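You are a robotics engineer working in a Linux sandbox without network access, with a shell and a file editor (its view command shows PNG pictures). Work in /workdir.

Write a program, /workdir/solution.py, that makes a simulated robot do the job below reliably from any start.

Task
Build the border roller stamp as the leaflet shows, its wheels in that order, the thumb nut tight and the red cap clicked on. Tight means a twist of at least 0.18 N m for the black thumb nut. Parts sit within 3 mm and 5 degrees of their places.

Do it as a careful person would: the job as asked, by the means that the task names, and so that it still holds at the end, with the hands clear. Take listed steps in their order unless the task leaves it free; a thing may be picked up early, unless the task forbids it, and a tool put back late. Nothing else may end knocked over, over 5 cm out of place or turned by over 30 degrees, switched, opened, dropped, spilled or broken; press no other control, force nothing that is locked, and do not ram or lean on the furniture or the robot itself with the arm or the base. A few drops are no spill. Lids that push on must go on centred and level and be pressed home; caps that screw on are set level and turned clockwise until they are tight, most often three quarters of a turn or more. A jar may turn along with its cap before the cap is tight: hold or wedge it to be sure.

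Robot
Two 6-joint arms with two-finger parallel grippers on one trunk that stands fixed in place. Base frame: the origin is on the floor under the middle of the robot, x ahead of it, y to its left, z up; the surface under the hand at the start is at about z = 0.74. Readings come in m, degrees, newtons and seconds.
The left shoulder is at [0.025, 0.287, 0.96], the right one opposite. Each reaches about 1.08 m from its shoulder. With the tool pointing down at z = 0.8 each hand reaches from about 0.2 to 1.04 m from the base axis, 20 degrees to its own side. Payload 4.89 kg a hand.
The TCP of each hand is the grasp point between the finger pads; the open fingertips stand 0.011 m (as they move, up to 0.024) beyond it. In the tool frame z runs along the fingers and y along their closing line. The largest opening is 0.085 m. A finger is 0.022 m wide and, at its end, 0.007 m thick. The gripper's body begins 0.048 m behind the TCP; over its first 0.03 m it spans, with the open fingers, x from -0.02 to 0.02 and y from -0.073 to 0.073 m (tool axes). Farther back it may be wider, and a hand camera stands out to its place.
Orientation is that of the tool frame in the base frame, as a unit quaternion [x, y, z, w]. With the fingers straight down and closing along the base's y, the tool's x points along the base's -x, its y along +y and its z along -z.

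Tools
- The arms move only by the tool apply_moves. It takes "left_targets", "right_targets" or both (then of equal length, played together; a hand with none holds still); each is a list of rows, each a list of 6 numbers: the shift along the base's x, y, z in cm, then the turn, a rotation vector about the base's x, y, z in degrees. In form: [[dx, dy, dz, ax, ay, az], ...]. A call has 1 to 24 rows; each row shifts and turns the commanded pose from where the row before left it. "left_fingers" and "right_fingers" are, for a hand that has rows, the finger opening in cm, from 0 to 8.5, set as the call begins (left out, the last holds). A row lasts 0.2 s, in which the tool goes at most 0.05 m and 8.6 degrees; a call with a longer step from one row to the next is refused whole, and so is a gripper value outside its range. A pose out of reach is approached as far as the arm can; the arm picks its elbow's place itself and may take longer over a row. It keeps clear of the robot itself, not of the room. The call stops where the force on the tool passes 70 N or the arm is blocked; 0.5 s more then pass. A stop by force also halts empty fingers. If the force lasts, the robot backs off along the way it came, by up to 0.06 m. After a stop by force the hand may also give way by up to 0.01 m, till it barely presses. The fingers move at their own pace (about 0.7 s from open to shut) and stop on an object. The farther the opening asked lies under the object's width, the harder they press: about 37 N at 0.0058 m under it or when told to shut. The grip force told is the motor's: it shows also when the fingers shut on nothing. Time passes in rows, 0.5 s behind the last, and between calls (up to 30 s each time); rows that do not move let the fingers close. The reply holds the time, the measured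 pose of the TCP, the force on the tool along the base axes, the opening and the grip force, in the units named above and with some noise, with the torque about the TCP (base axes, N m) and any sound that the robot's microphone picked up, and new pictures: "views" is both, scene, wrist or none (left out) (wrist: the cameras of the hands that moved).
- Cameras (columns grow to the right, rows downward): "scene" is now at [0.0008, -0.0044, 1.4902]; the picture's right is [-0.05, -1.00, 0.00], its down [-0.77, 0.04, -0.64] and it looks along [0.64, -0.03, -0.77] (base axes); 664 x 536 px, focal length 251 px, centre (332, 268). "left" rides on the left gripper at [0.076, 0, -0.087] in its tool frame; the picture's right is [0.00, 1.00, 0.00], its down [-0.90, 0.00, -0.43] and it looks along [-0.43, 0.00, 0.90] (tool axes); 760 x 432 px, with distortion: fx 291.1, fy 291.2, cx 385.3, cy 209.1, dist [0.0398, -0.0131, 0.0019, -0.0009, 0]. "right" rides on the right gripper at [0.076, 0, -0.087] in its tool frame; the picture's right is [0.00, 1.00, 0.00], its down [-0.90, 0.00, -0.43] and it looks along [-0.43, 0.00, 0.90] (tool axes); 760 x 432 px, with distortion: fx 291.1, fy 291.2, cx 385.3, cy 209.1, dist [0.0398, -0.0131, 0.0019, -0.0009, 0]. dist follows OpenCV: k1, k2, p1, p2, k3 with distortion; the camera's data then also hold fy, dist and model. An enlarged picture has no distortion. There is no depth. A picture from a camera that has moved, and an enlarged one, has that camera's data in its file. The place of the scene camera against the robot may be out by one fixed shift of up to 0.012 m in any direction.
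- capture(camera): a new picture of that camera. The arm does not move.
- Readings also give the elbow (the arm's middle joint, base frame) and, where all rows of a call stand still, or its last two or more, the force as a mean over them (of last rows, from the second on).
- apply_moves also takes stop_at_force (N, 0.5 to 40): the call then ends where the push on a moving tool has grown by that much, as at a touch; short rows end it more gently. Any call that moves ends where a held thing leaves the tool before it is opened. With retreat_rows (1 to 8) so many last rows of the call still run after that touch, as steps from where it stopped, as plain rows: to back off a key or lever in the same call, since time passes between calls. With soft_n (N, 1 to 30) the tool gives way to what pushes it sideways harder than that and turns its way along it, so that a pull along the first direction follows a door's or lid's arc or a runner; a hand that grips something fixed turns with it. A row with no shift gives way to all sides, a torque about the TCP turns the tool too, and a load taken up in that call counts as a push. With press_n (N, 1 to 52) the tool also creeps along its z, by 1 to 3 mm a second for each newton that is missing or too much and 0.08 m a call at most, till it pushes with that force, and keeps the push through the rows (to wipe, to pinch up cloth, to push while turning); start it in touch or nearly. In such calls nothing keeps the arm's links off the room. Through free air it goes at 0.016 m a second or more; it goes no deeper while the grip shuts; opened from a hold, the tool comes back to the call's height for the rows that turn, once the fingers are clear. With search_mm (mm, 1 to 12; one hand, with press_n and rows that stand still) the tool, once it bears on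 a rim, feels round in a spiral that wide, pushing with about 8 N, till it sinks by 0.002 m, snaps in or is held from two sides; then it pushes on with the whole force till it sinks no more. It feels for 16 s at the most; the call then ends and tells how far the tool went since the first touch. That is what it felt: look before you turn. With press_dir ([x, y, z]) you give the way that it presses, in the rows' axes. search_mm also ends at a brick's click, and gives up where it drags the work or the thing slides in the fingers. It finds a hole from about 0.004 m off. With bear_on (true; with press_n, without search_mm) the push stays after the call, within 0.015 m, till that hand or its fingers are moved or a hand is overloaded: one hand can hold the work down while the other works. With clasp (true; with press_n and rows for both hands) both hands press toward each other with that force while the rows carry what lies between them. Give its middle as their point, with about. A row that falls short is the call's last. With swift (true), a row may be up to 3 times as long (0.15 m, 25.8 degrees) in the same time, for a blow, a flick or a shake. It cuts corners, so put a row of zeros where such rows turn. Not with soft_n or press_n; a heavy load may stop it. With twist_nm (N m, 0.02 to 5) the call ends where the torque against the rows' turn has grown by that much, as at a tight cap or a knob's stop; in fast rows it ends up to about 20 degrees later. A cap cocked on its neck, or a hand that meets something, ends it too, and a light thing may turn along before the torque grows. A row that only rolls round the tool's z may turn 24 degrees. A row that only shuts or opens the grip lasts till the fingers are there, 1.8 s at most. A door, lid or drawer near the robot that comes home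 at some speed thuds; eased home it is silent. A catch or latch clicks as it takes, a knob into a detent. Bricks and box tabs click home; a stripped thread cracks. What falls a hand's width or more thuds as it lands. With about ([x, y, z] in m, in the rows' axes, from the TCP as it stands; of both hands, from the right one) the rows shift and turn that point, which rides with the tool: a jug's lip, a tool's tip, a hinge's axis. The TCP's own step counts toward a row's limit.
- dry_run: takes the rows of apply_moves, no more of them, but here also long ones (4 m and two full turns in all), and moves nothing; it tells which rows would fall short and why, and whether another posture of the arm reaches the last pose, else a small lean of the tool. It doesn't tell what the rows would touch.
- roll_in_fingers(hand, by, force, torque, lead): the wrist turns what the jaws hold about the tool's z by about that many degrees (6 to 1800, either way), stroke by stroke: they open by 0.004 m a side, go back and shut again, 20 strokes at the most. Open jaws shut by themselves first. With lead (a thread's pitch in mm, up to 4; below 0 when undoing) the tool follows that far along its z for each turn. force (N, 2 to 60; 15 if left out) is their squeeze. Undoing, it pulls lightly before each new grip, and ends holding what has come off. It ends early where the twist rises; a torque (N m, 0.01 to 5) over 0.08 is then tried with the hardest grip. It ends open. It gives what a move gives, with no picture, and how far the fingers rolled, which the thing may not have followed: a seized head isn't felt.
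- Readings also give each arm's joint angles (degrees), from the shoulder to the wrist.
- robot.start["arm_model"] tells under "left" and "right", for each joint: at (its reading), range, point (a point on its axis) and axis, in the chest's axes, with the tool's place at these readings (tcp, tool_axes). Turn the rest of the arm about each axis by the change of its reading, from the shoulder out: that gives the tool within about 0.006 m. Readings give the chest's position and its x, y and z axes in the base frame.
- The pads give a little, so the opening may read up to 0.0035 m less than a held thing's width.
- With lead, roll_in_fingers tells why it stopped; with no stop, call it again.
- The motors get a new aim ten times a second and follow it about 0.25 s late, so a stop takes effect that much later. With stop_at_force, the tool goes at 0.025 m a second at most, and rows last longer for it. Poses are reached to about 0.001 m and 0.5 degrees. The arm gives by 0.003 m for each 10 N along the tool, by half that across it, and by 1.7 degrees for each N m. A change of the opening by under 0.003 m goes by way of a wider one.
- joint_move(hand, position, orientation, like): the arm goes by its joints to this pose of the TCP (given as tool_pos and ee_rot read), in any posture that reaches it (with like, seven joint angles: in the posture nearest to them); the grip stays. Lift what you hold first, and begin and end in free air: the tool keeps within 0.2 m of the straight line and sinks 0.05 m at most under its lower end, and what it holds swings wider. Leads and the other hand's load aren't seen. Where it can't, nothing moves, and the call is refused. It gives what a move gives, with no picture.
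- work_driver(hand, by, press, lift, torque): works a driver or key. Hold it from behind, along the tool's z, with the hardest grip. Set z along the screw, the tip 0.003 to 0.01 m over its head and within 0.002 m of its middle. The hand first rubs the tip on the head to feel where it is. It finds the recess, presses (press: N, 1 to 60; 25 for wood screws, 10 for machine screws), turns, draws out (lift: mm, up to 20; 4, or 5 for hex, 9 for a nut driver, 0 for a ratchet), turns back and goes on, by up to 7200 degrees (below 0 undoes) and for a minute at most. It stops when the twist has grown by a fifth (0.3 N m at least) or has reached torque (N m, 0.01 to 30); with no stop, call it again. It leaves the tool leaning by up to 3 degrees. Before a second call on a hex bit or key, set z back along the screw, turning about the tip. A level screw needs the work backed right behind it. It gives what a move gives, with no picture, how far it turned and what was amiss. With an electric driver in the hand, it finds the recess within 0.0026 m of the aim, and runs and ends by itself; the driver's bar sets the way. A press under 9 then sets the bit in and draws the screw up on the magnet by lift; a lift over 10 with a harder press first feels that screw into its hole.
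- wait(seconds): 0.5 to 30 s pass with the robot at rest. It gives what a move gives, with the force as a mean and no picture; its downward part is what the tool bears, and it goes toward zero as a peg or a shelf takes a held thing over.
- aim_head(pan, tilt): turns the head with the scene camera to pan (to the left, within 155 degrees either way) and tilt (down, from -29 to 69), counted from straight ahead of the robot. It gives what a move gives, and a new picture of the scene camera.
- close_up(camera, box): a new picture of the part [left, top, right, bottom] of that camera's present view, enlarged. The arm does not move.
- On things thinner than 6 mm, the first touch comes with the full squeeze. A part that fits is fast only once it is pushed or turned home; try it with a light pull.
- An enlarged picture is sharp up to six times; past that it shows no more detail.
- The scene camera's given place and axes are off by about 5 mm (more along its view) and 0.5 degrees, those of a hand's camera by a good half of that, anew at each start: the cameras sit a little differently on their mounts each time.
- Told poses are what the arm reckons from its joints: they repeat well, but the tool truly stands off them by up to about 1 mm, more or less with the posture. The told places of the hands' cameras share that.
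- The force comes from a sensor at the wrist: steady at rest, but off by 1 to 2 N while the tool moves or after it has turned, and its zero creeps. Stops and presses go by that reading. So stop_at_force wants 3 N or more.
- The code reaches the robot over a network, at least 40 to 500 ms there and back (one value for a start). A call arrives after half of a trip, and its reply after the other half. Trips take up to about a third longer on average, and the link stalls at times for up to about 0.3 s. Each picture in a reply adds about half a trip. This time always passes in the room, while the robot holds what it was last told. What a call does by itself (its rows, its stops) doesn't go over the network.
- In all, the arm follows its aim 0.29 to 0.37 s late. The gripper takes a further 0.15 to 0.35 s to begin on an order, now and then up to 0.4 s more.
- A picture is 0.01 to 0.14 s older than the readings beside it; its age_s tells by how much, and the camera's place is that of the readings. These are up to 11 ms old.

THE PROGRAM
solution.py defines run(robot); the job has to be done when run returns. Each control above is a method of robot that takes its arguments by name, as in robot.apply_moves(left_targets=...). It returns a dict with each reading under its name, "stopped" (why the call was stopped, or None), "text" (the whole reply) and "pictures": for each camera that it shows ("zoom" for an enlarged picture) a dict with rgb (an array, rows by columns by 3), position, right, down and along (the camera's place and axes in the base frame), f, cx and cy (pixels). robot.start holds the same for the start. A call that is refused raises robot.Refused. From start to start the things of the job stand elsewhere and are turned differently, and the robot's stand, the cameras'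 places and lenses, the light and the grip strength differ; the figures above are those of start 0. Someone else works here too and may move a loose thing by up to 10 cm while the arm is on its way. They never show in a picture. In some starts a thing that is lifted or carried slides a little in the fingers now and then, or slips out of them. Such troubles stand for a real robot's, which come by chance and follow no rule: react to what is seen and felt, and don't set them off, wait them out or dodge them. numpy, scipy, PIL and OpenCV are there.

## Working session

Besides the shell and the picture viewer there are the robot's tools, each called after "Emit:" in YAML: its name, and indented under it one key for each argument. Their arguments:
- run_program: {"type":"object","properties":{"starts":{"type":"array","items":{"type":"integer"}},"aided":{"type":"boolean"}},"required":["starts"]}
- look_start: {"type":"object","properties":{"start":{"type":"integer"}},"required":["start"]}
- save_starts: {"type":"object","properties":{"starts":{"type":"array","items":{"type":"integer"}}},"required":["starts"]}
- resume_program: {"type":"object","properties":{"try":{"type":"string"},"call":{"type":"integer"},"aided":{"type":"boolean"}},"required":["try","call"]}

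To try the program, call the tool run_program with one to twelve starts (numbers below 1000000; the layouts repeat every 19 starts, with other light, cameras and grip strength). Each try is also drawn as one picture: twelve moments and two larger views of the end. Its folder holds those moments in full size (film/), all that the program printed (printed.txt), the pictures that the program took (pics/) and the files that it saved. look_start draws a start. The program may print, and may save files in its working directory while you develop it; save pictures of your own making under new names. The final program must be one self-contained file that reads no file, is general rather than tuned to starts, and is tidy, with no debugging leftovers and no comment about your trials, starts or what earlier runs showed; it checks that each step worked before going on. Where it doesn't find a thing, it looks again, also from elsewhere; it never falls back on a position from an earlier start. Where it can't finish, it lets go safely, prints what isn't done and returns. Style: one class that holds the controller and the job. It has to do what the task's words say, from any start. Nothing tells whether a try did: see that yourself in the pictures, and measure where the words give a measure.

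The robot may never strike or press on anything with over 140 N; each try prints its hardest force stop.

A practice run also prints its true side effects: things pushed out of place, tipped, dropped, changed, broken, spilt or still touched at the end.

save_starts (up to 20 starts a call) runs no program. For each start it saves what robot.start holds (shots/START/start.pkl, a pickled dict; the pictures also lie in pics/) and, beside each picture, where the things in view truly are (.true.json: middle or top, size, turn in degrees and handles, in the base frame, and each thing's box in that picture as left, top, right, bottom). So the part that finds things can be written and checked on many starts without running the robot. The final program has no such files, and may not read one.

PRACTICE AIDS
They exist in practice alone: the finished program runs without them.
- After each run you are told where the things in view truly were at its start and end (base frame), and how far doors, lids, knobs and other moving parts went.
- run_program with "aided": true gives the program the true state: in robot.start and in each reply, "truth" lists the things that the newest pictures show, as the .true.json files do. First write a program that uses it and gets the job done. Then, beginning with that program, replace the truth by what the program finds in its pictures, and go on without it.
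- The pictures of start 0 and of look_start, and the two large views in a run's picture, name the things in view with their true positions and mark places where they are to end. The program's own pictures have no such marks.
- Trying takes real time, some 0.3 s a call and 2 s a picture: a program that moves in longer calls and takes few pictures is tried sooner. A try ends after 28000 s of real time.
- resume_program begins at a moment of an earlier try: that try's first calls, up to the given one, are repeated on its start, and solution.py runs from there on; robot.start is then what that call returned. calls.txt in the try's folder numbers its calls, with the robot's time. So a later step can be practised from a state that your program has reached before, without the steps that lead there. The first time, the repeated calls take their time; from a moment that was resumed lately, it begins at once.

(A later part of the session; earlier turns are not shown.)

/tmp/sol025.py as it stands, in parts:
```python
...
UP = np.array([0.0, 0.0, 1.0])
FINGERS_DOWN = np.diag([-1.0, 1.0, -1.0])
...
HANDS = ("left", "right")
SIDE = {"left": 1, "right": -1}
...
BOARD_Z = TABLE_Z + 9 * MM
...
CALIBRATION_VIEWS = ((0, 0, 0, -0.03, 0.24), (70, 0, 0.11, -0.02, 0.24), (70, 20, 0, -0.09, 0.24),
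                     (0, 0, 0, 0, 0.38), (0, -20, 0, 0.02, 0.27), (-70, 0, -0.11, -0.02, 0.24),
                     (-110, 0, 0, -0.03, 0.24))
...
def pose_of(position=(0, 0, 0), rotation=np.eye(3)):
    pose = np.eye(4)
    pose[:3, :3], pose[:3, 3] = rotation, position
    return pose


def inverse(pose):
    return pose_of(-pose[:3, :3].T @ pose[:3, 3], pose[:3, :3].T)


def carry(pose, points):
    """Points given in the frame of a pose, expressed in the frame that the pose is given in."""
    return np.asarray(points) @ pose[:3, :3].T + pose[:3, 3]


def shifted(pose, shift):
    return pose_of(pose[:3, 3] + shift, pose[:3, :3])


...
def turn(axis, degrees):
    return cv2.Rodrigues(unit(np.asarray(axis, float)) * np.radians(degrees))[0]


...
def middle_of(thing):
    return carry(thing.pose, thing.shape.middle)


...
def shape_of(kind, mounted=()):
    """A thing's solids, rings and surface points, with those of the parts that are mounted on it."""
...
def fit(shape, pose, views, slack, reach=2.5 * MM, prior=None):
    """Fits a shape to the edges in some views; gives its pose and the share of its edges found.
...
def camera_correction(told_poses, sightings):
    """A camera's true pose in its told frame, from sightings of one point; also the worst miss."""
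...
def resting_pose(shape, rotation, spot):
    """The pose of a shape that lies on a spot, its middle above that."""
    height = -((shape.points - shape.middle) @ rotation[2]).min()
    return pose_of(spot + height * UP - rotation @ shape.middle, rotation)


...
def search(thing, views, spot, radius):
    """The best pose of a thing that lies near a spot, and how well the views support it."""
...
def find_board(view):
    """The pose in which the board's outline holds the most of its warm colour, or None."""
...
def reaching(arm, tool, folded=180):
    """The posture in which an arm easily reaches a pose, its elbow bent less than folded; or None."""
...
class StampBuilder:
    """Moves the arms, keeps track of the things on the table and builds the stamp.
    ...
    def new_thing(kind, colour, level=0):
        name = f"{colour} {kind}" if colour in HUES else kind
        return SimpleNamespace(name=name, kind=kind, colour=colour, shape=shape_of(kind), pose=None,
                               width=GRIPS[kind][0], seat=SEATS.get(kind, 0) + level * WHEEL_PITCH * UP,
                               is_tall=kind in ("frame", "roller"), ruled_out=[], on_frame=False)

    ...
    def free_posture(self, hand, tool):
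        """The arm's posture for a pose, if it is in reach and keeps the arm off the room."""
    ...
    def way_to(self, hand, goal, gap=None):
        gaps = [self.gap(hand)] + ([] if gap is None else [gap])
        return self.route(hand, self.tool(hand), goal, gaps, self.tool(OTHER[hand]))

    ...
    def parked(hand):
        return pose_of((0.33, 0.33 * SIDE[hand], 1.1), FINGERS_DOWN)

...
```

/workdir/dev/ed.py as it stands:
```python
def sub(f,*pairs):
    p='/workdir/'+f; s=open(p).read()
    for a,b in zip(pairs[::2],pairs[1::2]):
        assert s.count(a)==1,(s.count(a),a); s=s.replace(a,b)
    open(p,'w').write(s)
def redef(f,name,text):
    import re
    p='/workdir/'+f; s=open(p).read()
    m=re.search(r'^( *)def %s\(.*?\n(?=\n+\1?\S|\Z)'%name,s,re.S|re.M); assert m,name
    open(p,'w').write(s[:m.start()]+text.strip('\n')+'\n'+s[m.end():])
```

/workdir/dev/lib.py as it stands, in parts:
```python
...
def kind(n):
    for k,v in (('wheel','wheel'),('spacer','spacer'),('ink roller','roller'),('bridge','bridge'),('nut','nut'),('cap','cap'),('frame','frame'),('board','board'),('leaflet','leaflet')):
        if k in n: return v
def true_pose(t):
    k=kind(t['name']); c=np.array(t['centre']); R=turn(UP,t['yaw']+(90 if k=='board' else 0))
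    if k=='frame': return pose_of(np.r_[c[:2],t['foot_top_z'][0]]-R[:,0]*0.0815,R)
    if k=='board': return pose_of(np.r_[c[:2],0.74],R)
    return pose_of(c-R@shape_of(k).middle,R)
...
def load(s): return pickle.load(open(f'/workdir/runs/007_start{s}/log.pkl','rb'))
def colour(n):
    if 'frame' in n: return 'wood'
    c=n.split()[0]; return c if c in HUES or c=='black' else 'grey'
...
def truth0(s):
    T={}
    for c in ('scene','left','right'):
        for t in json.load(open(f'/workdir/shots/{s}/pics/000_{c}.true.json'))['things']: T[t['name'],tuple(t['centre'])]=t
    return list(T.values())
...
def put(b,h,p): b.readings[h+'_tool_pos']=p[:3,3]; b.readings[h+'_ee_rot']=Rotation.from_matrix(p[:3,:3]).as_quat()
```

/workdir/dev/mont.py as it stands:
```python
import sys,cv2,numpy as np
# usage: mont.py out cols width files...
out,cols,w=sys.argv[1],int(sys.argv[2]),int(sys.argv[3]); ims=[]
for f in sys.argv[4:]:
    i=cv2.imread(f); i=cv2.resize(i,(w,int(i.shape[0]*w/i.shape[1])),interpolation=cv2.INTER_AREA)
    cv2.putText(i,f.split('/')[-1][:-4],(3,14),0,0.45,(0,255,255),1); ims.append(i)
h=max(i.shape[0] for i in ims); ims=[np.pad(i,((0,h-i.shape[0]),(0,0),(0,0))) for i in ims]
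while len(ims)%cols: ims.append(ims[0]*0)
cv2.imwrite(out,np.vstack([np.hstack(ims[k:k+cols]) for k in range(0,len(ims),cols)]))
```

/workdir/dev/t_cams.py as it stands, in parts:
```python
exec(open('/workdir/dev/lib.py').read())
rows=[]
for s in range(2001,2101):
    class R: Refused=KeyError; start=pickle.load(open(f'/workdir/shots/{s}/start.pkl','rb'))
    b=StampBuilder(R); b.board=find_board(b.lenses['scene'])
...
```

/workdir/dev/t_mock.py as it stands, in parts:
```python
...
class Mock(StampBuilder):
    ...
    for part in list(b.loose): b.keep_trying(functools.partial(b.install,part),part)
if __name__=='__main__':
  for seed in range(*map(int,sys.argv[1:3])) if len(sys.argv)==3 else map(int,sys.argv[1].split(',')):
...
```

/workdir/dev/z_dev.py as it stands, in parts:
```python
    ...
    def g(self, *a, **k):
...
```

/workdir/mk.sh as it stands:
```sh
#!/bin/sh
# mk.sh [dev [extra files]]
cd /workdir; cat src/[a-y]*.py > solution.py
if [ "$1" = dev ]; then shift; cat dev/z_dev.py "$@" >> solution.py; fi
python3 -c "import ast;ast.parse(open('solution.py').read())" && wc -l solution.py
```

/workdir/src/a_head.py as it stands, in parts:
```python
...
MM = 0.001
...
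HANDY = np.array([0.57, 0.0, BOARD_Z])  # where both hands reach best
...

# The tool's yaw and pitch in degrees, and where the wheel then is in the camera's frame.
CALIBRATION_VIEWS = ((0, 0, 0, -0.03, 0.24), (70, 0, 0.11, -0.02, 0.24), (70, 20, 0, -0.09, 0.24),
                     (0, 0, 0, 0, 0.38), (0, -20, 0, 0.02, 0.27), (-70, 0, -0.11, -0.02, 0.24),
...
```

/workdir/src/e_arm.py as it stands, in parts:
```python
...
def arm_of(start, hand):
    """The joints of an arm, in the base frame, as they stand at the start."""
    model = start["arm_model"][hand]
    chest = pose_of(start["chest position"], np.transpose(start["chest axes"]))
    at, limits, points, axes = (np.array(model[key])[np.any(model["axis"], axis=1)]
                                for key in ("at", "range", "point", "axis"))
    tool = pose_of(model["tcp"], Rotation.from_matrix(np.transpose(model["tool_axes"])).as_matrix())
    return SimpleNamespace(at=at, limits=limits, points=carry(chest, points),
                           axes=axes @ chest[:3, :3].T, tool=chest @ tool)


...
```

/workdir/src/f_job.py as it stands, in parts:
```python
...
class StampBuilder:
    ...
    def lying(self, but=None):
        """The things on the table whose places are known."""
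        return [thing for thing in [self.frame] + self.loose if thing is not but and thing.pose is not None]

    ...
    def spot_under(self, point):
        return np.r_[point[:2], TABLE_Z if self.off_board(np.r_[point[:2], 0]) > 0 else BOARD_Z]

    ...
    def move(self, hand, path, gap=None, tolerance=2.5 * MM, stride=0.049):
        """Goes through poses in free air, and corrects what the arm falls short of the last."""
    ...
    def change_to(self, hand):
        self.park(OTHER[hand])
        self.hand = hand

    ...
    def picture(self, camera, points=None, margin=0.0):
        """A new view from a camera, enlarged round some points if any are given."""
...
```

Emit:
run_program:
  starts: [684325,74411,905208,457893,424511,418584,459780,419479,568111,529963,780192,784544]

```text
start 684325: the program ran to its end; ended at 894 s after 417 calls; force stops 0; side effects: none; picture: runs/026_start684325/film.png
truly, at the start (base frame, m): roller stamp frame middle [0.635, 0.137, 0.802], turned -175.0 degrees; green stamp wheel middle [0.53, 0.003, 0.745], turned -155.0 degrees; white spacer ring middle [0.522, -0.12, 0.744], turned -66.0 degrees; pink stamp wheel middle [0.626, -0.142, 0.754], turned -65.0 degrees; white spacer ring middle [0.733, -0.116, 0.753], turned 34.0 degrees; yellow stamp wheel middle [0.779, 0.331, 0.745], turned -20.0 degrees; white spacer ring middle [0.657, -0.071, 0.753], turned 6.0 degrees; purple stamp wheel middle [0.716, 0.058, 0.754], turned -101.0 degrees; white spacer ring middle [0.902, -0.078, 0.753], turned -156.0 degrees; orange stamp wheel middle [0.738, 0.232, 0.754], turned -180.0 degrees; black ink roller middle [0.775, -0.045, 0.79], turned -157.0 degrees; steel bridge plate middle [0.83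, -0.28, 0.759], turned -90.0 degrees; black thumb nut middle [0.773, -0.27, 0.756], turned -142.0 degrees; red axle cap middle [0.753, -0.006, 0.754], turned -173.0 degrees; roller project board middle [0.76, -0.065, 0.748], turned -90.0 degrees
truly, at the end (base frame, m): roller stamp frame middle [0.622, 0.125, 0.802], turned -88.0 degrees; green stamp wheel middle [0.619, 0.207, 0.759], turned -154.0 degrees; pink stamp wheel middle [0.619, 0.207, 0.777], turned -153.0 degrees; yellow stamp wheel middle [0.619, 0.207, 0.794], turned -108.0 degrees; purple stamp wheel middle [0.619, 0.207, 0.812], turned -99.0 degrees; orange stamp wheel middle [0.619, 0.207, 0.83], turned -138.0 degrees; black ink roller middle [0.62, 0.167, 0.795], turned 115.0 degrees; steel bridge plate middle [0.62, 0.187, 0.84], turned -88.0 degrees; black thumb nut middle [0.619, 0.207, 0.849], turned -159.0 degrees; red axle cap middle [0.621, 0.167, 0.848], turned 101.0 degrees
Trying again: the spacer must be gripped anew.
Trying again: the orange wheel slipped out of the fingers.
The stamp is built and the thumb nut is tight. The cap clicked on.

start 74411: the program ran to its end; ended at 844 s after 397 calls; force stops 0; side effects: none; picture: runs/026_start74411/film.png
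truly, at the start (base frame, m): roller stamp frame middle [0.584, -0.101, 0.802], turned -61.0 degrees; green stamp wheel middle [0.488, 0.126, 0.751], turned -5.0 degrees; white spacer ring middle [0.496, -0.387, 0.75], turned 69.0 degrees; pink stamp wheel middle [0.552, 0.29, 0.751], turned 61.0 degrees; white spacer ring middle [0.72, -0.149, 0.753], turned 31.0 degrees; yellow stamp wheel middle [0.665, 0.049, 0.754], turned 165.0 degrees; white spacer ring middle [0.432, -0.17, 0.744], turned -7.0 degrees; purple stamp wheel middle [0.79, 0.184, 0.754], turned 167.0 degrees; white spacer ring middle [0.637, -0.383, 0.753], turned -177.0 degrees; orange stamp wheel middle [0.749, -0.031, 0.754], turned 84.0 degrees; black ink roller middle [0.669, 0.208, 0.79], turned -137.0 degrees; steel bridge plate middle [0.73, -0.28, 0.759], turned -90.0 degrees; black thumb nut middle [0.567, 0.049, 0.756], turned -66.0 degrees; red axle cap middle [0.741, 0.077, 0.754], turned -52.0 degrees; roller project board middle [0.66, -0.065, 0.748], turned -90.0 degrees; roller stamp leaflet middle [0.935, -0.065, 0.873], turned -90.0 degrees
truly, at the end (base frame, m): roller stamp frame middle [0.589, -0.11, 0.802], turned -60.0 degrees; green stamp wheel middle [0.548, -0.039, 0.759], turned -53.0 degrees; pink stamp wheel middle [0.548, -0.039, 0.777], turned 92.0 degrees; yellow stamp wheel middle [0.548, -0.039, 0.794], turned 165.0 degrees; purple stamp wheel middle [0.548, -0.039, 0.812], turned 107.0 degrees; orange stamp wheel middle [0.548, -0.039, 0.83], turned 84.0 degrees; black ink roller middle [0.568, -0.073, 0.795], turned 163.0 degrees; steel bridge plate middle [0.559, -0.056, 0.84], turned -60.0 degrees; black thumb nut middle [0.548, -0.039, 0.849],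 turned -110.0 degrees; red axle cap middle [0.568, -0.074, 0.848], turned 39.0 degrees
Trying again: the spacer has moved.
The stamp is built and the thumb nut is tight. The cap clicked on.

start 905208: the program ran to its end; ended at 960 s after 391 calls; force stops 0; side effects: none; picture: runs/026_start905208/film.png
truly, at the start (base frame, m): roller stamp frame middle [0.624, 0.11, 0.802], turned 87.0 degrees; green stamp wheel middle [0.709, -0.046, 0.754], turned 163.0 degrees; white spacer ring middle [0.561, 0.071, 0.753], turned -19.0 degrees; pink stamp wheel middle [0.562, -0.138, 0.754], turned -133.0 degrees; white spacer ring middle [0.636, -0.183, 0.753], turned -29.0 degrees; yellow stamp wheel middle [0.48, 0.171, 0.745], turned 164.0 degrees; white spacer ring middle [0.539, -0.201, 0.744], turned 14.0 degrees; purple stamp wheel middle [0.655, 0.339, 0.751], turned -42.0 degrees; white spacer ring middle [0.847, 0.023, 0.753], turned 48.0 degrees; orange stamp wheel middle [0.764, 0.044, 0.754], turned 177.0 degrees; black ink roller middle [0.82, 0.214, 0.79], turned -151.0 degrees; steel bridge plate middle [0.78, -0.23, 0.759], turned -90.0 degrees; black thumb nut middle [0.679, 0.188, 0.756], turned 28.0 degrees; red axle cap middle [0.698, -0.285, 0.754], turned 97.0 degrees; roller project board middle [0.71, -0.015, 0.748], turned -90.0 degrees
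truly, at the end (base frame, m): roller stamp frame middle [0.631, 0.101, 0.802], turned 80.0 degrees; green stamp wheel middle [0.618, 0.02, 0.759], turned -114.0 degrees; pink stamp wheel middle [0.617, 0.02, 0.777], turned -144.0 degrees; yellow stamp wheel middle [0.617, 0.02, 0.794], turned -114.0 degrees; purple stamp wheel middle [0.617, 0.02, 0.812], turned -50.0 degrees; orange stamp wheel middle [0.617, 0.02, 0.83], turned 167.0 degrees; black ink roller middle [0.624, 0.06, 0.795], turned -69.0 degrees; steel bridge plate middle [0.621, 0.04, 0.84], turned -99.0 degrees; black thumb nut middle [0.617, 0.02, 0.849], turned 73.0 degrees; red axle cap middle [0.624, 0.06, 0.848], turned 102.0 degrees
Trying again: the spacer slipped out of the fingers.
The stamp is built and the thumb nut is tight. The cap clicked on.

start 457893: the program ran to its end; ended at 814 s after 400 calls; force stops 0; side effects: none; picture: runs/026_start457893/film.png
truly, at the start (base frame, m): roller stamp frame middle [0.56, -0.043, 0.802], turned -107.0 degrees; green stamp wheel middle [0.748, 0.262, 0.754], turned -151.0 degrees; white spacer ring middle [0.648, -0.257, 0.753], turned 46.0 degrees; pink stamp wheel middle [0.641, 0.269, 0.754], turned 39.0 degrees; white spacer ring middle [0.822, -0.234, 0.753], turned -73.0 degrees; yellow stamp wheel middle [0.669, -0.117, 0.754], turned -75.0 degrees; white spacer ring middle [0.572, -0.285, 0.753], turned 13.0 degrees; purple stamp wheel middle [0.56, 0.172, 0.754], turned -177.0 degrees; white spacer ring middle [0.638, -0.191, 0.753], turned -90.0 degrees; orange stamp wheel middle [0.774, -0.059, 0.754], turned 83.0 degrees; black ink roller middle [0.913, 0.22, 0.781], turned 171.0 degrees;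 steel bridge plate middle [0.78, -0.28, 0.759], turned -90.0 degrees; black thumb nut middle [0.813, 0.175, 0.756], turned -93.0 degrees; red axle cap middle [0.832, 0.103, 0.754], turned -87.0 degrees; roller project board middle [0.71, -0.065, 0.748], turned -90.0 degrees
truly, at the end (base frame, m): roller stamp frame middle [0.56, -0.044, 0.802], turned -106.0 degrees; green stamp wheel middle [0.582, 0.035, 0.759], turned -77.0 degrees; pink stamp wheel middle [0.582, 0.035, 0.777], turned 113.0 degrees; yellow stamp wheel middle [0.582, 0.035, 0.794], turned -75.0 degrees; purple stamp wheel middle [0.582, 0.035, 0.812], turned -101.0 degrees; orange stamp wheel middle [0.582, 0.035, 0.83], turned 82.0 degrees; black ink roller middle [0.571, -0.004, 0.795], turned -115.0 degrees; steel bridge plate middle [0.577, 0.015, 0.84], turned -106.0 degrees; black thumb nut middle [0.582, 0.035, 0.849], turned -62.0 degrees; red axle cap middle [0.572, -0.004, 0.848], turned -162.0 degrees
Trying again: the spacer has moved.
The stamp is built and the thumb nut is tight. The cap clicked on.

start 424511: the program ran to its end; ended at 867 s after 406 calls; force stops 0; side effects: none; picture: runs/026_start424511/film.png
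truly, at the start (base frame, m): roller stamp frame middle [0.631, 0.028, 0.802], turned -91.0 degrees; green stamp wheel middle [0.514, 0.115, 0.754], turned -134.0 degrees; white spacer ring middle [0.512, -0.072, 0.753], turned 73.0 degrees; pink stamp wheel middle [0.379, 0.05, 0.745], turned 16.0 degrees; white spacer ring middle [0.628, -0.215, 0.753], turned -109.0 degrees; yellow stamp wheel middle [0.541, 0.266, 0.754], turned -43.0 degrees; white spacer ring middle [0.745, -0.127, 0.753], turned 101.0 degrees; purple stamp wheel middle [0.7, 0.157, 0.754], turned -167.0 degrees; white spacer ring middle [0.494, 0.013, 0.753], turned -38.0 degrees; orange stamp wheel middle [0.452, 0.268, 0.754], turned 132.0 degrees; black ink roller middle [0.732, 0.438, 0.781], turned -165.0 degrees; steel bridge plate middle [0.68, -0.18, 0.759], turned -90.0 degrees; black thumb nut middle [0.572, -0.312, 0.752], turned -137.0 degrees; red axle cap middle [0.587, 0.208, 0.754], turned -172.0 degrees; roller project board middle [0.61, 0.035, 0.748], turned -90.0 degrees; roller stamp leaflet middle [0.892, 0.023, 0.873], turned -89.0 degrees
truly, at the end (base frame, m): roller stamp frame middle [0.632, 0.03, 0.802], turned -90.0 degrees; green stamp wheel middle [0.632, 0.111, 0.759], turned -43.0 degrees; pink stamp wheel middle [0.632, 0.111, 0.777], turned 16.0 degrees; yellow stamp wheel middle [0.632, 0.111, 0.794], turned -43.0 degrees; purple stamp wheel middle [0.632, 0.111, 0.812], turned -151.0 degrees; orange stamp wheel middle [0.632, 0.111, 0.83], turned -138.0 degrees; black ink roller middle [0.632, 0.071, 0.795], turned -164.0 degrees; steel bridge plate middle [0.633, 0.091, 0.84], turned -90.0 degrees; black thumb nut middle [0.632, 0.111, 0.849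], turned 133.0 degrees; red axle cap middle [0.632, 0.071, 0.848], turned -170.0 degrees
Trying again: the nut must be gripped anew.
The stamp is built and the thumb nut is tight. The cap clicked on.

start 418584: the program ran to its end; ended at 904 s after 407 calls; force stops 0; side effects: none; picture: runs/026_start418584/film.png
truly, at the start (base frame, m): roller stamp frame middle [0.632, -0.024, 0.802], turned -96.0 degrees; green stamp wheel middle [0.6, 0.258, 0.754], turned 68.0 degrees; white spacer ring middle [0.752, -0.265, 0.753], turned -4.0 degrees; pink stamp wheel middle [0.447, 0.195, 0.753], turned 22.0 degrees; white spacer ring middle [0.479, -0.196, 0.753], turned -21.0 degrees; yellow stamp wheel middle [0.776, 0.266, 0.752], turned 68.0 degrees; white spacer ring middle [0.609, -0.179, 0.753], turned 32.0 degrees; purple stamp wheel middle [0.548, -0.056, 0.754], turned 0.0 degrees; white spacer ring middle [0.533, -0.363, 0.753], turned -51.0 degrees; orange stamp wheel middle [0.561, 0.098, 0.754], turned -180.0 degrees; black ink roller middle [0.473, -0.076, 0.79], turned -56.0 degrees; steel bridge plate middle [0.68, -0.28, 0.759], turned -90.0 degrees; black thumb nut middle [0.555, -0.151, 0.756], turned -178.0 degrees; red axle cap middle [0.538, -0.208, 0.754], turned 3.0 degrees; roller stamp leaflet middle [0.89, -0.092, 0.873], turned -90.0 degrees; roller project board middle [0.61, -0.065, 0.748], turned -90.0 degrees
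truly, at the end (base frame, m): roller stamp frame middle [0.634, -0.031, 0.802], turned -94.0 degrees; green stamp wheel middle [0.64, 0.051, 0.759], turned 154.0 degrees; pink stamp wheel middle [0.64, 0.05, 0.777], turned 107.0 degrees; yellow stamp wheel middle [0.639, 0.05, 0.794], turned 149.0 degrees; purple stamp wheel middle [0.64, 0.05, 0.812], turned 21.0 degrees; orange stamp wheel middle [0.64, 0.05, 0.83], turned 161.0 degrees; black ink roller middle [0.637, 0.01, 0.795], turned -60.0 degrees; steel bridge plate middle [0.639, 0.03, 0.84], turned -94.0 degrees; black thumb nut middle [0.64, 0.05, 0.849], turned 133.0 degrees; red axle cap middle [0.637, 0.01, 0.848], turned 89.0 degrees
Trying again: the purple wheel has moved.
The stamp is built and the thumb nut is tight. The cap clicked on.

start 459780: the program ran to its end; ended at 370 s after 166 calls; force stops 0; side effects: none; picture: runs/026_start459780/film.png
truly, at the start (base frame, m): roller stamp frame middle [0.665, 0.07, 0.802], turned 162.0 degrees; green stamp wheel middle [0.758, 0.413, 0.745], turned 80.0 degrees; white spacer ring middle [0.501, 0.071, 0.753], turned -123.0 degrees; pink stamp wheel middle [0.765, 0.244, 0.754], turned -4.0 degrees; white spacer ring middle [0.52, -0.095, 0.753], turned -93.0 degrees; yellow stamp wheel middle [0.523, 0.371, 0.754], turned 60.0 degrees; white spacer ring middle [0.766, -0.261, 0.753], turned -159.0 degrees; purple stamp wheel middle [0.64, 0.449, 0.745], turned -123.0 degrees; white spacer ring middle [0.803, -0.182, 0.753], turned -42.0 degrees; orange stamp wheel middle [0.654, 0.258, 0.754], turned 89.0 degrees; black ink roller middle [0.584, -0.033, 0.79], turned 3.0 degrees; steel bridge plate middle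 [0.73, -0.18, 0.759], turned -90.0 degrees; black thumb nut middle [0.794, -0.136, 0.756], turned -32.0 degrees; red axle cap middle [0.686, -0.191, 0.754], turned 12.0 degrees; roller project board middle [0.66, 0.035, 0.748], turned -90.0 degrees
truly, at the end (base frame, m): roller stamp frame middle [0.665, 0.07, 0.802], turned 162.0 degrees; green stamp wheel middle [0.758, 0.413, 0.745], turned 80.0 degrees; white spacer ring middle [0.501, 0.071, 0.753], turned -123.0 degrees; pink stamp wheel middle [0.765, 0.244, 0.754], turned -4.0 degrees; white spacer ring middle [0.52, -0.095, 0.753], turned -93.0 degrees; yellow stamp wheel middle [0.523, 0.371, 0.754], turned 60.0 degrees; white spacer ring middle [0.766, -0.261, 0.753], turned -159.0 degrees; purple stamp wheel middle [0.64, 0.449, 0.745], turned -123.0 degrees; white spacer ring middle [0.803, -0.182, 0.753], turned -42.0 degrees; orange stamp wheel middle [0.654, 0.258, 0.754], turned 89.0 degrees; black ink roller middle [0.584, -0.033, 0.79], turned 3.0 degrees; steel bridge plate middle [0.73, -0.18, 0.759], turned -90.0 degrees; black thumb nut middle [0.794, -0.136, 0.756], turned -32.0 degrees; red axle cap middle [0.686, -0.191, 0.754], turned 12.0 degrees
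Trying again: the right camera could not be calibrated.
Trying again: the right camera could not be calibrated.
Trying again: the right camera could not be calibrated.
Trying again: the right camera could not be calibrated.
Trying again: the right camera could not be calibrated.
Trying again: the right camera could not be calibrated.
Trying again: the right camera could not be calibrated.
Trying again: the right camera could not be calibrated.
Trying again: the right camera could not be calibrated.
Stopped, as the right camera could not be calibrated. Not fitted: green wheel, spacer, pink wheel, spacer, yellow wheel, spacer, purple wheel, spacer, orange wheel, roller, bridge, nut, red cap.

start 419479: the program ran to its end; ended at 940 s after 423 calls; force stops 0; side effects: none; picture: runs/026_start419479/film.png
truly, at the start (base frame, m): roller stamp frame middle [0.615, -0.135, 0.802], turned -97.0 degrees; green stamp wheel middle [0.62, 0.35, 0.745], turned 105.0 degrees; white spacer ring middle [0.611, 0.125, 0.753], turned -97.0 degrees; pink stamp wheel middle [0.527, 0.042, 0.754], turned 106.0 degrees; white spacer ring middle [0.7, -0.07, 0.753], turned 84.0 degrees; yellow stamp wheel middle [0.497, 0.143, 0.753], turned 155.0 degrees; white spacer ring middle [0.514, -0.042, 0.753], turned 108.0 degrees; purple stamp wheel middle [0.72, 0.045, 0.754], turned 86.0 degrees; white spacer ring middle [0.509, -0.122, 0.753], turned 22.0 degrees; orange stamp wheel middle [0.748, 0.179, 0.754], turned -56.0 degrees; black ink roller middle [0.793, -0.064, 0.79], turned 69.0 degrees; steel bridge plate middle [0.73, -0.23, 0.759], turned -90.0 degrees; black thumb nut middle [0.658, 0.113, 0.756], turned -26.0 degrees; red axle cap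 middle [0.585, 0.043, 0.754], turned -17.0 degrees; roller project board middle [0.66, -0.015, 0.748], turned -90.0 degrees
truly, at the end (base frame, m): roller stamp frame middle [0.625, -0.13, 0.802], turned -100.0 degrees; green stamp wheel middle [0.64, -0.05, 0.759], turned 95.0 degrees; pink stamp wheel middle [0.64, -0.05, 0.777], turned 89.0 degrees; yellow stamp wheel middle [0.64, -0.05, 0.794], turned -125.0 degrees; purple stamp wheel middle [0.64, -0.05, 0.812], turned 75.0 degrees; orange stamp wheel middle [0.64, -0.05, 0.83], turned -48.0 degrees; black ink roller middle [0.632, -0.089, 0.795], turned 75.0 degrees; steel bridge plate middle [0.637, -0.069, 0.84], turned -101.0 degrees; black thumb nut middle [0.64, -0.05, 0.849], turned -64.0 degrees; red axle cap middle [0.633, -0.089, 0.848], turned -27.0 degrees
Trying again: the frame is not where it was seen.
The stamp is built and the thumb nut is tight. The cap clicked on.

start 568111: the program ran to its end; ended at 715 s after 350 calls; force stops 0; side effects: none; picture: runs/026_start568111/film.png
truly, at the start (base frame, m): roller stamp frame middle [0.629, 0.032, 0.802], turned -23.0 degrees; green stamp wheel middle [0.626, 0.357, 0.754], turned -170.0 degrees; white spacer ring middle [0.654, -0.105, 0.753], turned 11.0 degrees; pink stamp wheel middle [0.517, 0.167, 0.754], turned -168.0 degrees; white spacer ring middle [0.648, -0.27, 0.753], turned 27.0 degrees; yellow stamp wheel middle [0.773, 0.34, 0.753], turned -111.0 degrees; white spacer ring middle [0.745, -0.206, 0.753], turned -137.0 degrees; purple stamp wheel middle [0.508, 0.377, 0.754], turned 37.0 degrees; white spacer ring middle [0.69, -0.253, 0.753], turned -88.0 degrees; orange stamp wheel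 middle [0.73, 0.159, 0.754], turned -77.0 degrees; black ink roller middle [0.656, 0.178, 0.79], turned 165.0 degrees; steel bridge plate middle [0.673, -0.178, 0.759], turned -91.0 degrees; black thumb nut middle [0.463, 0.046, 0.756], turned 112.0 degrees; red axle cap middle [0.482, -0.062, 0.754], turned -1.0 degrees; roller project board middle [0.606, 0.037, 0.748], turned -91.0 degrees
truly, at the end (base frame, m): roller stamp frame middle [0.631, 0.03, 0.802], turned -26.0 degrees; green stamp wheel middle [0.558, 0.066, 0.759], turned 162.0 degrees; pink stamp wheel middle [0.558, 0.065, 0.777], turned 164.0 degrees; yellow stamp wheel middle [0.558, 0.066, 0.794], turned -121.0 degrees; purple stamp wheel middle [0.558, 0.066, 0.812], turned 12.0 degrees; orange stamp wheel middle [0.557, 0.066, 0.83], turned -102.0 degrees; black ink roller middle [0.594, 0.048, 0.795], turned 169.0 degrees; steel bridge plate middle [0.576, 0.057, 0.84], turned -26.0 degrees; black thumb nut middle [0.558, 0.066, 0.849], turned 80.0 degrees; red axle cap middle [0.594, 0.048, 0.848], turned 94.0 degrees
The stamp is built and the thumb nut is tight. The cap clicked on.

start 529963: the program ran to its end; ended at 922 s after 391 calls; force stops 0; side effects: none; picture: runs/026_start529963/film.png
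truly, at the start (base frame, m): roller stamp frame middle [0.72, 0.008, 0.802], turned 119.0 degrees; green stamp wheel middle [0.805, 0.323, 0.754], turned 33.0 degrees; white spacer ring middle [0.746, -0.341, 0.753], turned -160.0 degrees; pink stamp wheel middle [0.977, 0.286, 0.745], turned 22.0 degrees; white spacer ring middle [0.594, -0.179, 0.75], turned 148.0 degrees; yellow stamp wheel middle [0.676, 0.211, 0.754], turned 167.0 degrees; white spacer ring middle [0.824, -0.293, 0.753], turned 103.0 degrees; purple stamp wheel middle [0.611, 0.033, 0.754], turned -89.0 degrees; white spacer ring middle [0.851, -0.062, 0.753], turned -77.0 degrees; orange stamp wheel middle [0.606, 0.3, 0.754], turned -54.0 degrees; black ink roller middle [0.486, 0.078, 0.781], turned -123.0 degrees; steel bridge plate middle [0.83, -0.23, 0.759], turned -90.0 degrees; black thumb nut middle [0.887, -0.257, 0.756], turned 177.0 degrees; red axle cap middle [0.835, 0.079, 0.754], turned -117.0 degrees; roller project board middle [0.76, -0.015, 0.748], turned -90.0 degrees
truly, at the end (base frame, m): roller stamp frame middle [0.731, 0.006, 0.802], turned 114.0 degrees; green stamp wheel middle [0.764, -0.069, 0.759], turned -32.0 degrees; pink stamp wheel middle [0.764, -0.069, 0.777], turned -27.0 degrees; yellow stamp wheel middle [0.764, -0.069, 0.794], turned 104.0 degrees; purple stamp wheel middle [0.764, -0.069, 0.812], turned -88.0 degrees; orange stamp wheel middle [0.764, -0.069, 0.83], turned -117.0 degrees; black ink roller middle [0.748, -0.032, 0.795], turned -129.0 degrees; steel bridge plate middle [0.756, -0.051, 0.84], turned -66.0 degrees; black thumb nut middle [0.764, -0.069, 0.849], turned 127.0 degrees; red axle cap middle [0.748, -0.032, 0.848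], turned -63.0 degrees
Trying again: the spacer has moved.
Trying again: the red cap must be gripped anew.
The stamp is built and the thumb nut is tight. The cap clicked on.

start 780192: the program ran to its end; ended at 907 s after 400 calls; force stops 0; side effects: none; picture: runs/026_start780192/film.png
truly, at the start (base frame, m): roller stamp frame middle [0.632, -0.024, 0.802], turned -96.0 degrees; green stamp wheel middle [0.6, 0.258, 0.754], turned 68.0 degrees; white spacer ring middle [0.752, -0.265, 0.753], turned -4.0 degrees; pink stamp wheel middle [0.447, 0.195, 0.753], turned 22.0 degrees; white spacer ring middle [0.479, -0.196, 0.753], turned -21.0 degrees; yellow stamp wheel middle [0.776, 0.266, 0.752], turned 68.0 degrees; white spacer ring middle [0.609, -0.179, 0.753], turned 32.0 degrees; purple stamp wheel middle [0.548, -0.056, 0.754], turned 0.0 degrees; white spacer ring middle [0.533, -0.363, 0.753], turned -51.0 degrees; orange stamp wheel middle [0.561, 0.098, 0.754], turned -180.0 degrees; black ink roller middle [0.473, -0.076, 0.79], turned -56.0 degrees; steel bridge plate middle [0.68, -0.28, 0.759], turned -90.0 degrees; black thumb nut middle [0.555, -0.151, 0.756], turned -178.0 degrees; red axle cap middle [0.538, -0.208, 0.754], turned 3.0 degrees; roller project board middle [0.61, -0.065, 0.748], turned -90.0 degrees; roller stamp leaflet middle [0.89, -0.093, 0.873], turned -90.0 degrees
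truly, at the end (base frame, m): roller stamp frame middle [0.643, -0.037, 0.802], turned -98.0 degrees; green stamp wheel middle [0.655, 0.044, 0.759], turned 149.0 degrees; pink stamp wheel middle [0.655, 0.044, 0.777], turned -40.0 degrees; yellow stamp wheel middle [0.655, 0.044, 0.794], turned 149.0 degrees; purple stamp wheel middle [0.655, 0.044, 0.812], turned 22.0 degrees; orange stamp wheel middle [0.655, 0.043, 0.83], turned 172.0 degrees; black ink roller middle [0.649, 0.004, 0.795], turned -64.0 degrees; steel bridge plate middle [0.652, 0.024, 0.84], turned -98.0 degrees; black thumb nut middle [0.655, 0.044, 0.849], turned 133.0 degrees; red axle cap middle [0.649, 0.004, 0.848], turned 85.0 degrees
The stamp is built and the thumb nut is tight. The cap clicked on.

start 784544: the program ran to its end; ended at 1006 s after 429 calls; force stops 0; side effects: none; picture: runs/026_start784544/film.png
truly, at the start (base frame, m): roller stamp frame middle [0.72, 0.008, 0.802], turned 119.0 degrees; green stamp wheel middle [0.805, 0.323, 0.754], turned 33.0 degrees; white spacer ring middle [0.746, -0.341, 0.753], turned -160.0 degrees; pink stamp wheel middle [0.977, 0.286, 0.745], turned 22.0 degrees; white spacer ring middle [0.594, -0.179, 0.75], turned 148.0 degrees; yellow stamp wheel middle [0.676, 0.211, 0.754], turned 167.0 degrees; white spacer ring middle [0.824, -0.293, 0.753], turned 103.0 degrees; purple stamp wheel middle [0.611, 0.033, 0.754], turned -89.0 degrees; white spacer ring middle [0.851, -0.062, 0.753], turned -77.0 degrees; orange stamp wheel middle [0.606, 0.3, 0.754], turned -54.0 degrees; black ink roller middle [0.486, 0.078, 0.781], turned -123.0 degrees; steel bridge plate middle [0.83, -0.23, 0.759],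 turned -90.0 degrees; black thumb nut middle [0.887, -0.257, 0.756], turned 177.0 degrees; red axle cap middle [0.835, 0.079, 0.754], turned -117.0 degrees; roller project board middle [0.76, -0.015, 0.748], turned -90.0 degrees
truly, at the end (base frame, m): roller stamp frame middle [0.72, 0.008, 0.802], turned 119.0 degrees; green stamp wheel middle [0.76, -0.064, 0.759], turned 97.0 degrees; pink stamp wheel middle [0.759, -0.063, 0.777], turned -9.0 degrees; yellow stamp wheel middle [0.759, -0.063, 0.794], turned 106.0 degrees; purple stamp wheel middle [0.76, -0.064, 0.812], turned -89.0 degrees; orange stamp wheel middle [0.759, -0.063, 0.83], turned -114.0 degrees; black ink roller middle [0.74, -0.029, 0.795], turned -66.0 degrees; steel bridge plate middle [0.75, -0.046, 0.84], turned -61.0 degrees; black thumb nut middle [0.759, -0.064, 0.849], turned 120.0 degrees; red axle cap middle [0.74, -0.029, 0.848], turned -57.0 degrees
Trying again: the green wheel slipped out of the fingers.
Trying again: the roller slipped out of the fingers.
Trying again: the red cap must be gripped anew.
The stamp is built and the thumb nut is tight. The cap clicked on.
```

```bash
cd /workdir; d=runs/026_start459780/pics; ls $d/*.png | sed 's/.*\///; s/.png//; s/_zoom//' | tr '\n' ' '; python3 dev/mont.py pics/m.png 5 300 $d/000_right.png $(ls $d/*zoom.png | sed -n 14,27p)
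```

```text
000_left 000_right 000_scene 003_scene 004 005 006 007 008 009 010 013 015 018 020 023 025 028 032 034 037 039 042 044 047 050 052 055 057 060 062 065 067 070 072 075 077 080 082 085 087 089 092 094 097 099 102 104 106 108 111 113 116 118 120 122 125 127 129 132 134 136 138 141 143 145 148 150 152 154 157 159 161 163 166 168 170 172 174 177 179 181 183 185 188 190 192 194 
```

View /workdir/pics/m.png

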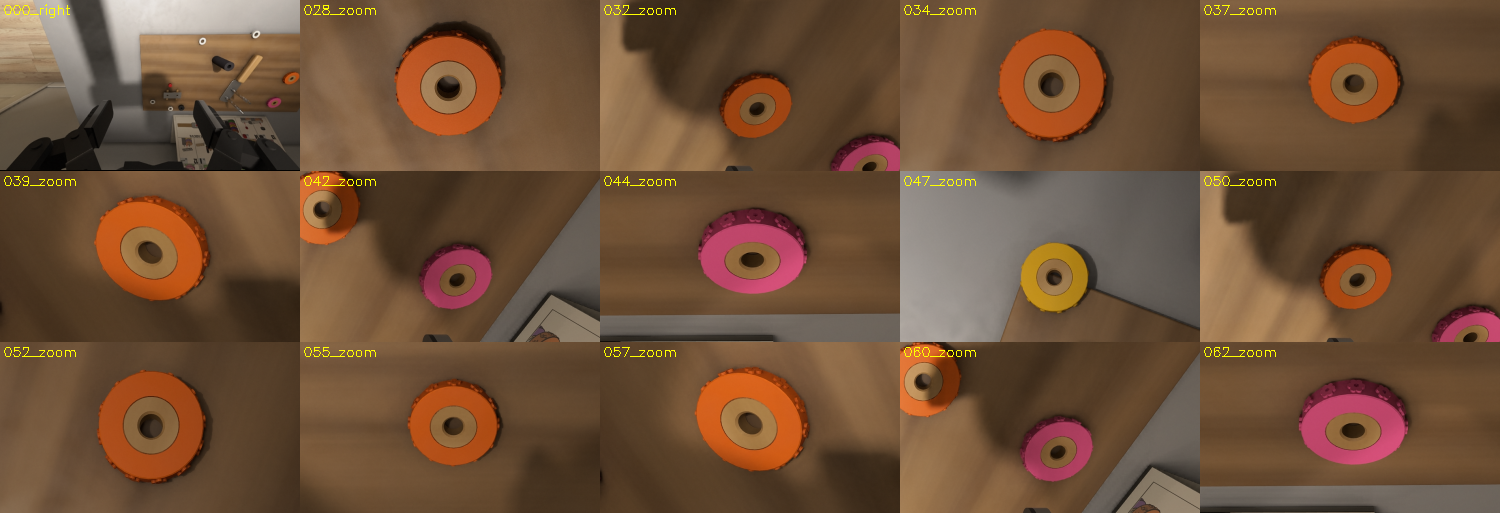

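Emit:
save_starts:
  starts: [459780]

```text
shots/459780: start.pkl, pics/000_scene.true.json, pics/000_right.true.json, pics/000_left.true.json
```

```bash
cd /workdir && grep -h " cal " runs/01[4-7]_*/dev.txt runs/024_*/dev.txt | awk '{print $4}' | sort | uniq -c; grep " cal " runs/024_start2051/dev.txt runs/015_start18/dev.txt; grep -h " cal " runs/01[4-7]_*/dev.txt runs/024_*/dev.txt | awk '{print $NF}' | sort -n | tail -8 | tr '\n' ' '; cat > dev/t_views.py <<'E'
exec(open('/workdir/dev/lib.py').read())
def from_truth(s):
    class R: Refused=KeyError; start=pickle.load(open(f'/workdir/shots/{s}/start.pkl','rb'))
    b=StampBuilder(R); T=truth0(s); b.board=find_board(b.lenses['scene'])
    b.leaflet=resting_pose(shape_of('leaflet'),b.board[:3,:3]@turn(UP,-90)@turn((1,0,0),60),carry(b.board,(.275,0,0)))
    for t in T:
        k=kind(t['name'])
        if k=='frame': b.frame.pose=true_pose(t)
        elif k not in('board','leaflet'): th=b.new_thing(k,colour(t['name'])); th.pose=true_pose(t); b.loose.append(th)
    for h in HANDS: put(b,h,b.parked(h))
    return b
if __name__=='__main__':
  for s in (459780,2051):
    b=from_truth(s); hand='right'; print(s,b.readings['chest position'],b.arms[hand].points[0])
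    for w in b.loose:
        if w.kind!='wheel': continue
        out=[]
        for yaw,pitch,*sight in CALIBRATION_VIEWS:
            rotation = turn(UP, yaw * SIDE[hand]) @ turn((0, 1, 0), pitch) @ FINGERS_DOWN
            position = middle_of(w) - rotation @ carry(b.mounts[hand], sight); position[2] = max(position[2], BOARD_Z + 0.14); g=pose_of(position,rotation)
            out.append('ok' if b.way_to(hand,g) else 'way' if b.free_posture(hand,g) else 'room' if reaching(b.arms[hand],g) else 'reach')
        print(w.name,middle_of(w),out)
E
python3 dev/t_views.py
```

```text
      5 5
      4 6
     75 7
runs/024_start2051/dev.txt:  59.0 #24    cal 7 [0.32 0.75 4.76] [ 0.42  0.19 -0.02] miss 0.61
runs/024_start2051/dev.txt:  82.2 #35    cal 5 [ 0.87  0.36 -2.13] [-0.12 -0.14  0.39] miss 0.14
runs/015_start18/dev.txt:  58.3 #24    cal 7 [ 1.69 -0.4   2.89] [ 0.04 -0.08 -0.13] miss 0.18
runs/015_start18/dev.txt:  81.3 #35    cal 5 [-0.99 -0.43 -2.46] [-0.13 -0.2   0.13] miss 0.18
0.57 0.57 0.60 0.60 0.61 0.62 0.65 0.65 459780 [0.0001, -0.0, 0.9601] [ 0.06 -0.42  0.96]
green wheel [0.76 0.41 0.74] ['reach', 'reach', 'reach', 'reach', 'reach', 'reach', 'reach']
pink wheel [0.77 0.24 0.75] ['reach', 'ok', 'reach', 'reach', 'ok', 'reach', 'reach']
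yellow wheel [0.52 0.37 0.75] ['reach', 'way', 'ok', 'reach', 'way', 'way', 'reach']
purple wheel [0.64 0.45 0.74] ['reach', 'reach', 'reach', 'reach', 'reach', 'reach', 'reach']
orange wheel [0.65 0.26 0.75] ['reach', 'ok', 'ok', 'ok', 'way', 'ok', 'reach']
2051 [0.0001, 0.0001, 0.9601] [ 0.06 -0.42  0.96]
green wheel [0.76 0.41 0.74] ['reach', 'reach', 'reach', 'reach', 'reach', 'reach', 'reach']
pink wheel [0.77 0.24 0.75] ['reach', 'ok', 'reach', 'reach', 'ok', 'reach', 'reach']
yellow wheel [0.52 0.37 0.75] ['reach', 'way', 'ok', 'reach', 'way', 'way', 'reach']
purple wheel [0.64 0.45 0.74] ['reach', 'reach', 'reach', 'reach', 'reach', 'reach', 'reach']
orange wheel [0.65 0.26 0.75] ['reach', 'ok', 'ok', 'ok', 'way', 'ok', 'reach']
```

```bash
cd /workdir && cat > /tmp/e4.py <<'E'
import sys; sys.path.insert(0,'/workdir/dev')
from ed import *
redef('src/f_job.py','calibrate','''
    def sightings_of(self, disc):
        """Looks at a disc from several sides; yields the camera's told poses and the disc's top in them."""
        hand, place, found = self.hand, middle_of(disc), False
        for yaw, pitch, *sight in CALIBRATION_VIEWS:
            rotation = turn(UP, yaw * SIDE[hand]) @ turn((0, 1, 0), pitch) @ FINGERS_DOWN
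            position = place - rotation @ carry(self.mounts[hand], sight)
            position[2] = max(position[2], BOARD_Z + 0.14)
            path = self.way_to(hand, pose_of(position, rotation))
            if path is None:
                continue
            self.move(hand, path)
            radius = 0.018 if found else 0.04
            view = self.picture(hand, place[None], radius + 0.022)
            pose, support = search(disc, [view], self.spot_under(place), radius)
            if support > 0.68:
                pose = fit(disc.shape, pose, [view], (20, 20, 1, 9, 9, 9))[0]
                yield view.told, carry(inverse(view.told) @ pose, disc.shape.size[2] * UP)
                if not found:
                    place, found = carry(pose, disc.shape.middle), True

    def calibrate(self, hand):
        """Finds how a hand's camera truly sits, from a wheel or else a spacer that is easy to get round."""
        def awkwardness(disc):
            away = np.linalg.norm(middle_of(disc) - HANDY - (0, 0.12 * SIDE[hand], 0))
            return away + 0.3 * (disc.kind == "spacer")

        self.change_to(hand)
        fewest, worst = (4, 1.3 * MM) if self.failures else (5, 0.9 * MM)
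        for disc in sorted((thing for thing in self.lying() if thing.kind in DISCS), key=awkwardness):
            sightings = list(self.sightings_of(disc))
            if len(sightings) >= fewest:
                correction, miss = camera_correction(*zip(*sightings))
                if miss < worst:
                    self.corrections[hand] = correction
                    return
        raise RuntimeError(f"the {hand} camera could not be calibrated")
''')
sub('src/a_head.py','''# The tool's yaw and pitch in degrees, and where the wheel then is in the camera's frame.
''','''DISCS = ("wheel", "spacer")
# The tool's yaw and pitch in degrees, and where the disc that it looks at then is in the camera's frame.
''')
E
python3 /tmp/e4.py && ./mk.sh && cat > dev/t_open.py <<'E'
import sys; sys.path.insert(0,'/workdir/dev')
from t_mock import *
def from_truth(s,rng):
    class R: Refused=ZeroDivisionError; start=pickle.load(open(f'/workdir/shots/{s}/start.pkl','rb'))
    b=Mock(R); b.note=set(); b.ev=[]; b.target=b.frame; T=truth0(s); out=[]
    for h in HANDS:
        if not b.way_to(h,b.parked(h)): out.append('NOPARK '+h)
        put(b,h,b.parked(h))
    off=np.r_[rng.normal(0,.01,2),0]; b.board=find_board(b.lenses['scene'])
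    b.leaflet=resting_pose(shape_of('leaflet'),b.board[:3,:3]@turn(UP,-90)@turn((1,0,0),60),carry(b.board,(.275,0,0)))
    for t in T:
        k=kind(t['name'])
        if k=='frame': b.frame.pose=shifted(true_pose(t),off)
        elif k not in('board','leaflet'): th=b.new_thing(k,colour(t['name'])); th.pose=shifted(true_pose(t),off); b.loose.append(th)
    return b,out
for s in range(int(sys.argv[1]),int(sys.argv[2])):
    b,out=from_truth(s,np.random.default_rng(s))
    b.picture=lambda *a: SimpleNamespace(told=np.eye(4)); lib.search=lambda d,*a:(d.pose,1.0)
    for h in HANDS:
        b.change_to(h); good=[]
        for d in [d for d in b.loose if d.kind in DISCS]:
            put(b,h,b.parked(h)); good.append(d.kind[0]+str(len(list(b.sightings_of(d)))))
            if sum(g[1]=='7' for g in good)>=2: break
        if sum(g[1]=='7' for g in good)<2: out.append(h+' '+' '.join(good))
    if not b.way_to('right',pose_of(carry(b.board,(-0.1,-0.05,0.28)),FINGERS_DOWN)): out.append('NOALIGN')
    if out or b.note: print(s,s%19,out,b.note,flush=True)
print('done')
E
cd dev; (timeout 500 python3 t_open.py 2001 2051 & timeout 500 python3 t_open.py 2051 2101; wait)
```

```text
1765 solution.py
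2007 12 ['left w6 s4 w6 s1 w6 s4 w7 s6 w5'] set()
2063 11 [] {'COLLISION frame'}
2064 12 ['left w6 s4 w6 s1 w6 s4 w7 s6 w5'] set()
2069 17 [] {'COLLISION frame'}
2026 12 ['left w6 s4 w6 s1 w6 s4 w7 s6 w5'] set()
2083 12 ['left w6 s4 w6 s1 w6 s3 w7 s6 w5'] set()
2031 17 [] {'COLLISION frame'}
2032 18 [] {'COLLISION frame'}
2088 17 [] {'COLLISION frame'}
2045 12 ['left w6 s2 w6 s1 w6 s3 w7 s6 w5'] set()
done
2050 17 [] {'COLLISION frame'}
done
```

```bash
cd /workdir/dev && sed 's/^for s in range.*/_c=Mock.command\ndef cmd(s,hand,rows,gap=None,**k):\n    t=s.tool(hand)\n    for i,row in enumerate(np.array(rows,float)):\n        t=pose_of(t[:3,3]+row[:3]\/100,cv2.Rodrigues(np.radians(row[3:]))[0]@t[:3,:3]); P=s.swept_points(hand,t,s.gap(hand))\n        for n,o in [("leaf",[(s.leaflet,SOLIDS["round the leaflet"])]),("walls",[(s.board,SOLIDS["walls"])])]+[(x.name,posed([x])) for x in s.lying()]:\n            c=clearance(P,o)\n            if c<0: print("  ",hand,i,len(rows),n,round(c*1000,1),t[:3,3]*1000,"low",round(P[:,2].min()*1000))\n    return _c(s,hand,rows,gap,**k)\nMock.command=cmd\nfor s in (2063,2088,2032):/' t_open.py > /tmp/t8.py && python3 /tmp/t8.py | head -40
```

```text
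   left 13 16 leaf -115.2 [844.9  122.37 925.23] low 914
   left 14 16 leaf -146.8 [844.9  122.37 891.66] low 881
   left 15 16 leaf -146.8 [844.9  122.37 891.66] low 881
   left 0 11 leaf -115.2 [844.9  122.37 925.23] low 914
   left 14 17 leaf -18.3 [844.65 215.88 925.25] low 914
   left 15 17 leaf -24.6 [844.65 215.88 891.69] low 881
   left 16 17 leaf -24.6 [844.65 215.88 891.69] low 881
   left 0 13 leaf -18.3 [844.65 215.88 925.25] low 914
2063 11 [] {'COLLISION frame'}
   left 13 16 leaf -29.0 [901.31 189.85 925.29] low 914
   left 14 16 leaf -53.7 [901.31 189.85 891.78] low 881
   left 15 16 leaf -53.7 [901.31 189.85 891.78] low 881
   left 0 11 leaf -29.0 [901.31 189.85 925.29] low 914
2088 17 [] {'COLLISION frame'}
   left 12 14 leaf -80.6 [863.06 181.17 891.83] low 881
   left 13 14 leaf -80.6 [863.06 181.17 891.83] low 881
2032 18 [] {'COLLISION frame'}
done
```

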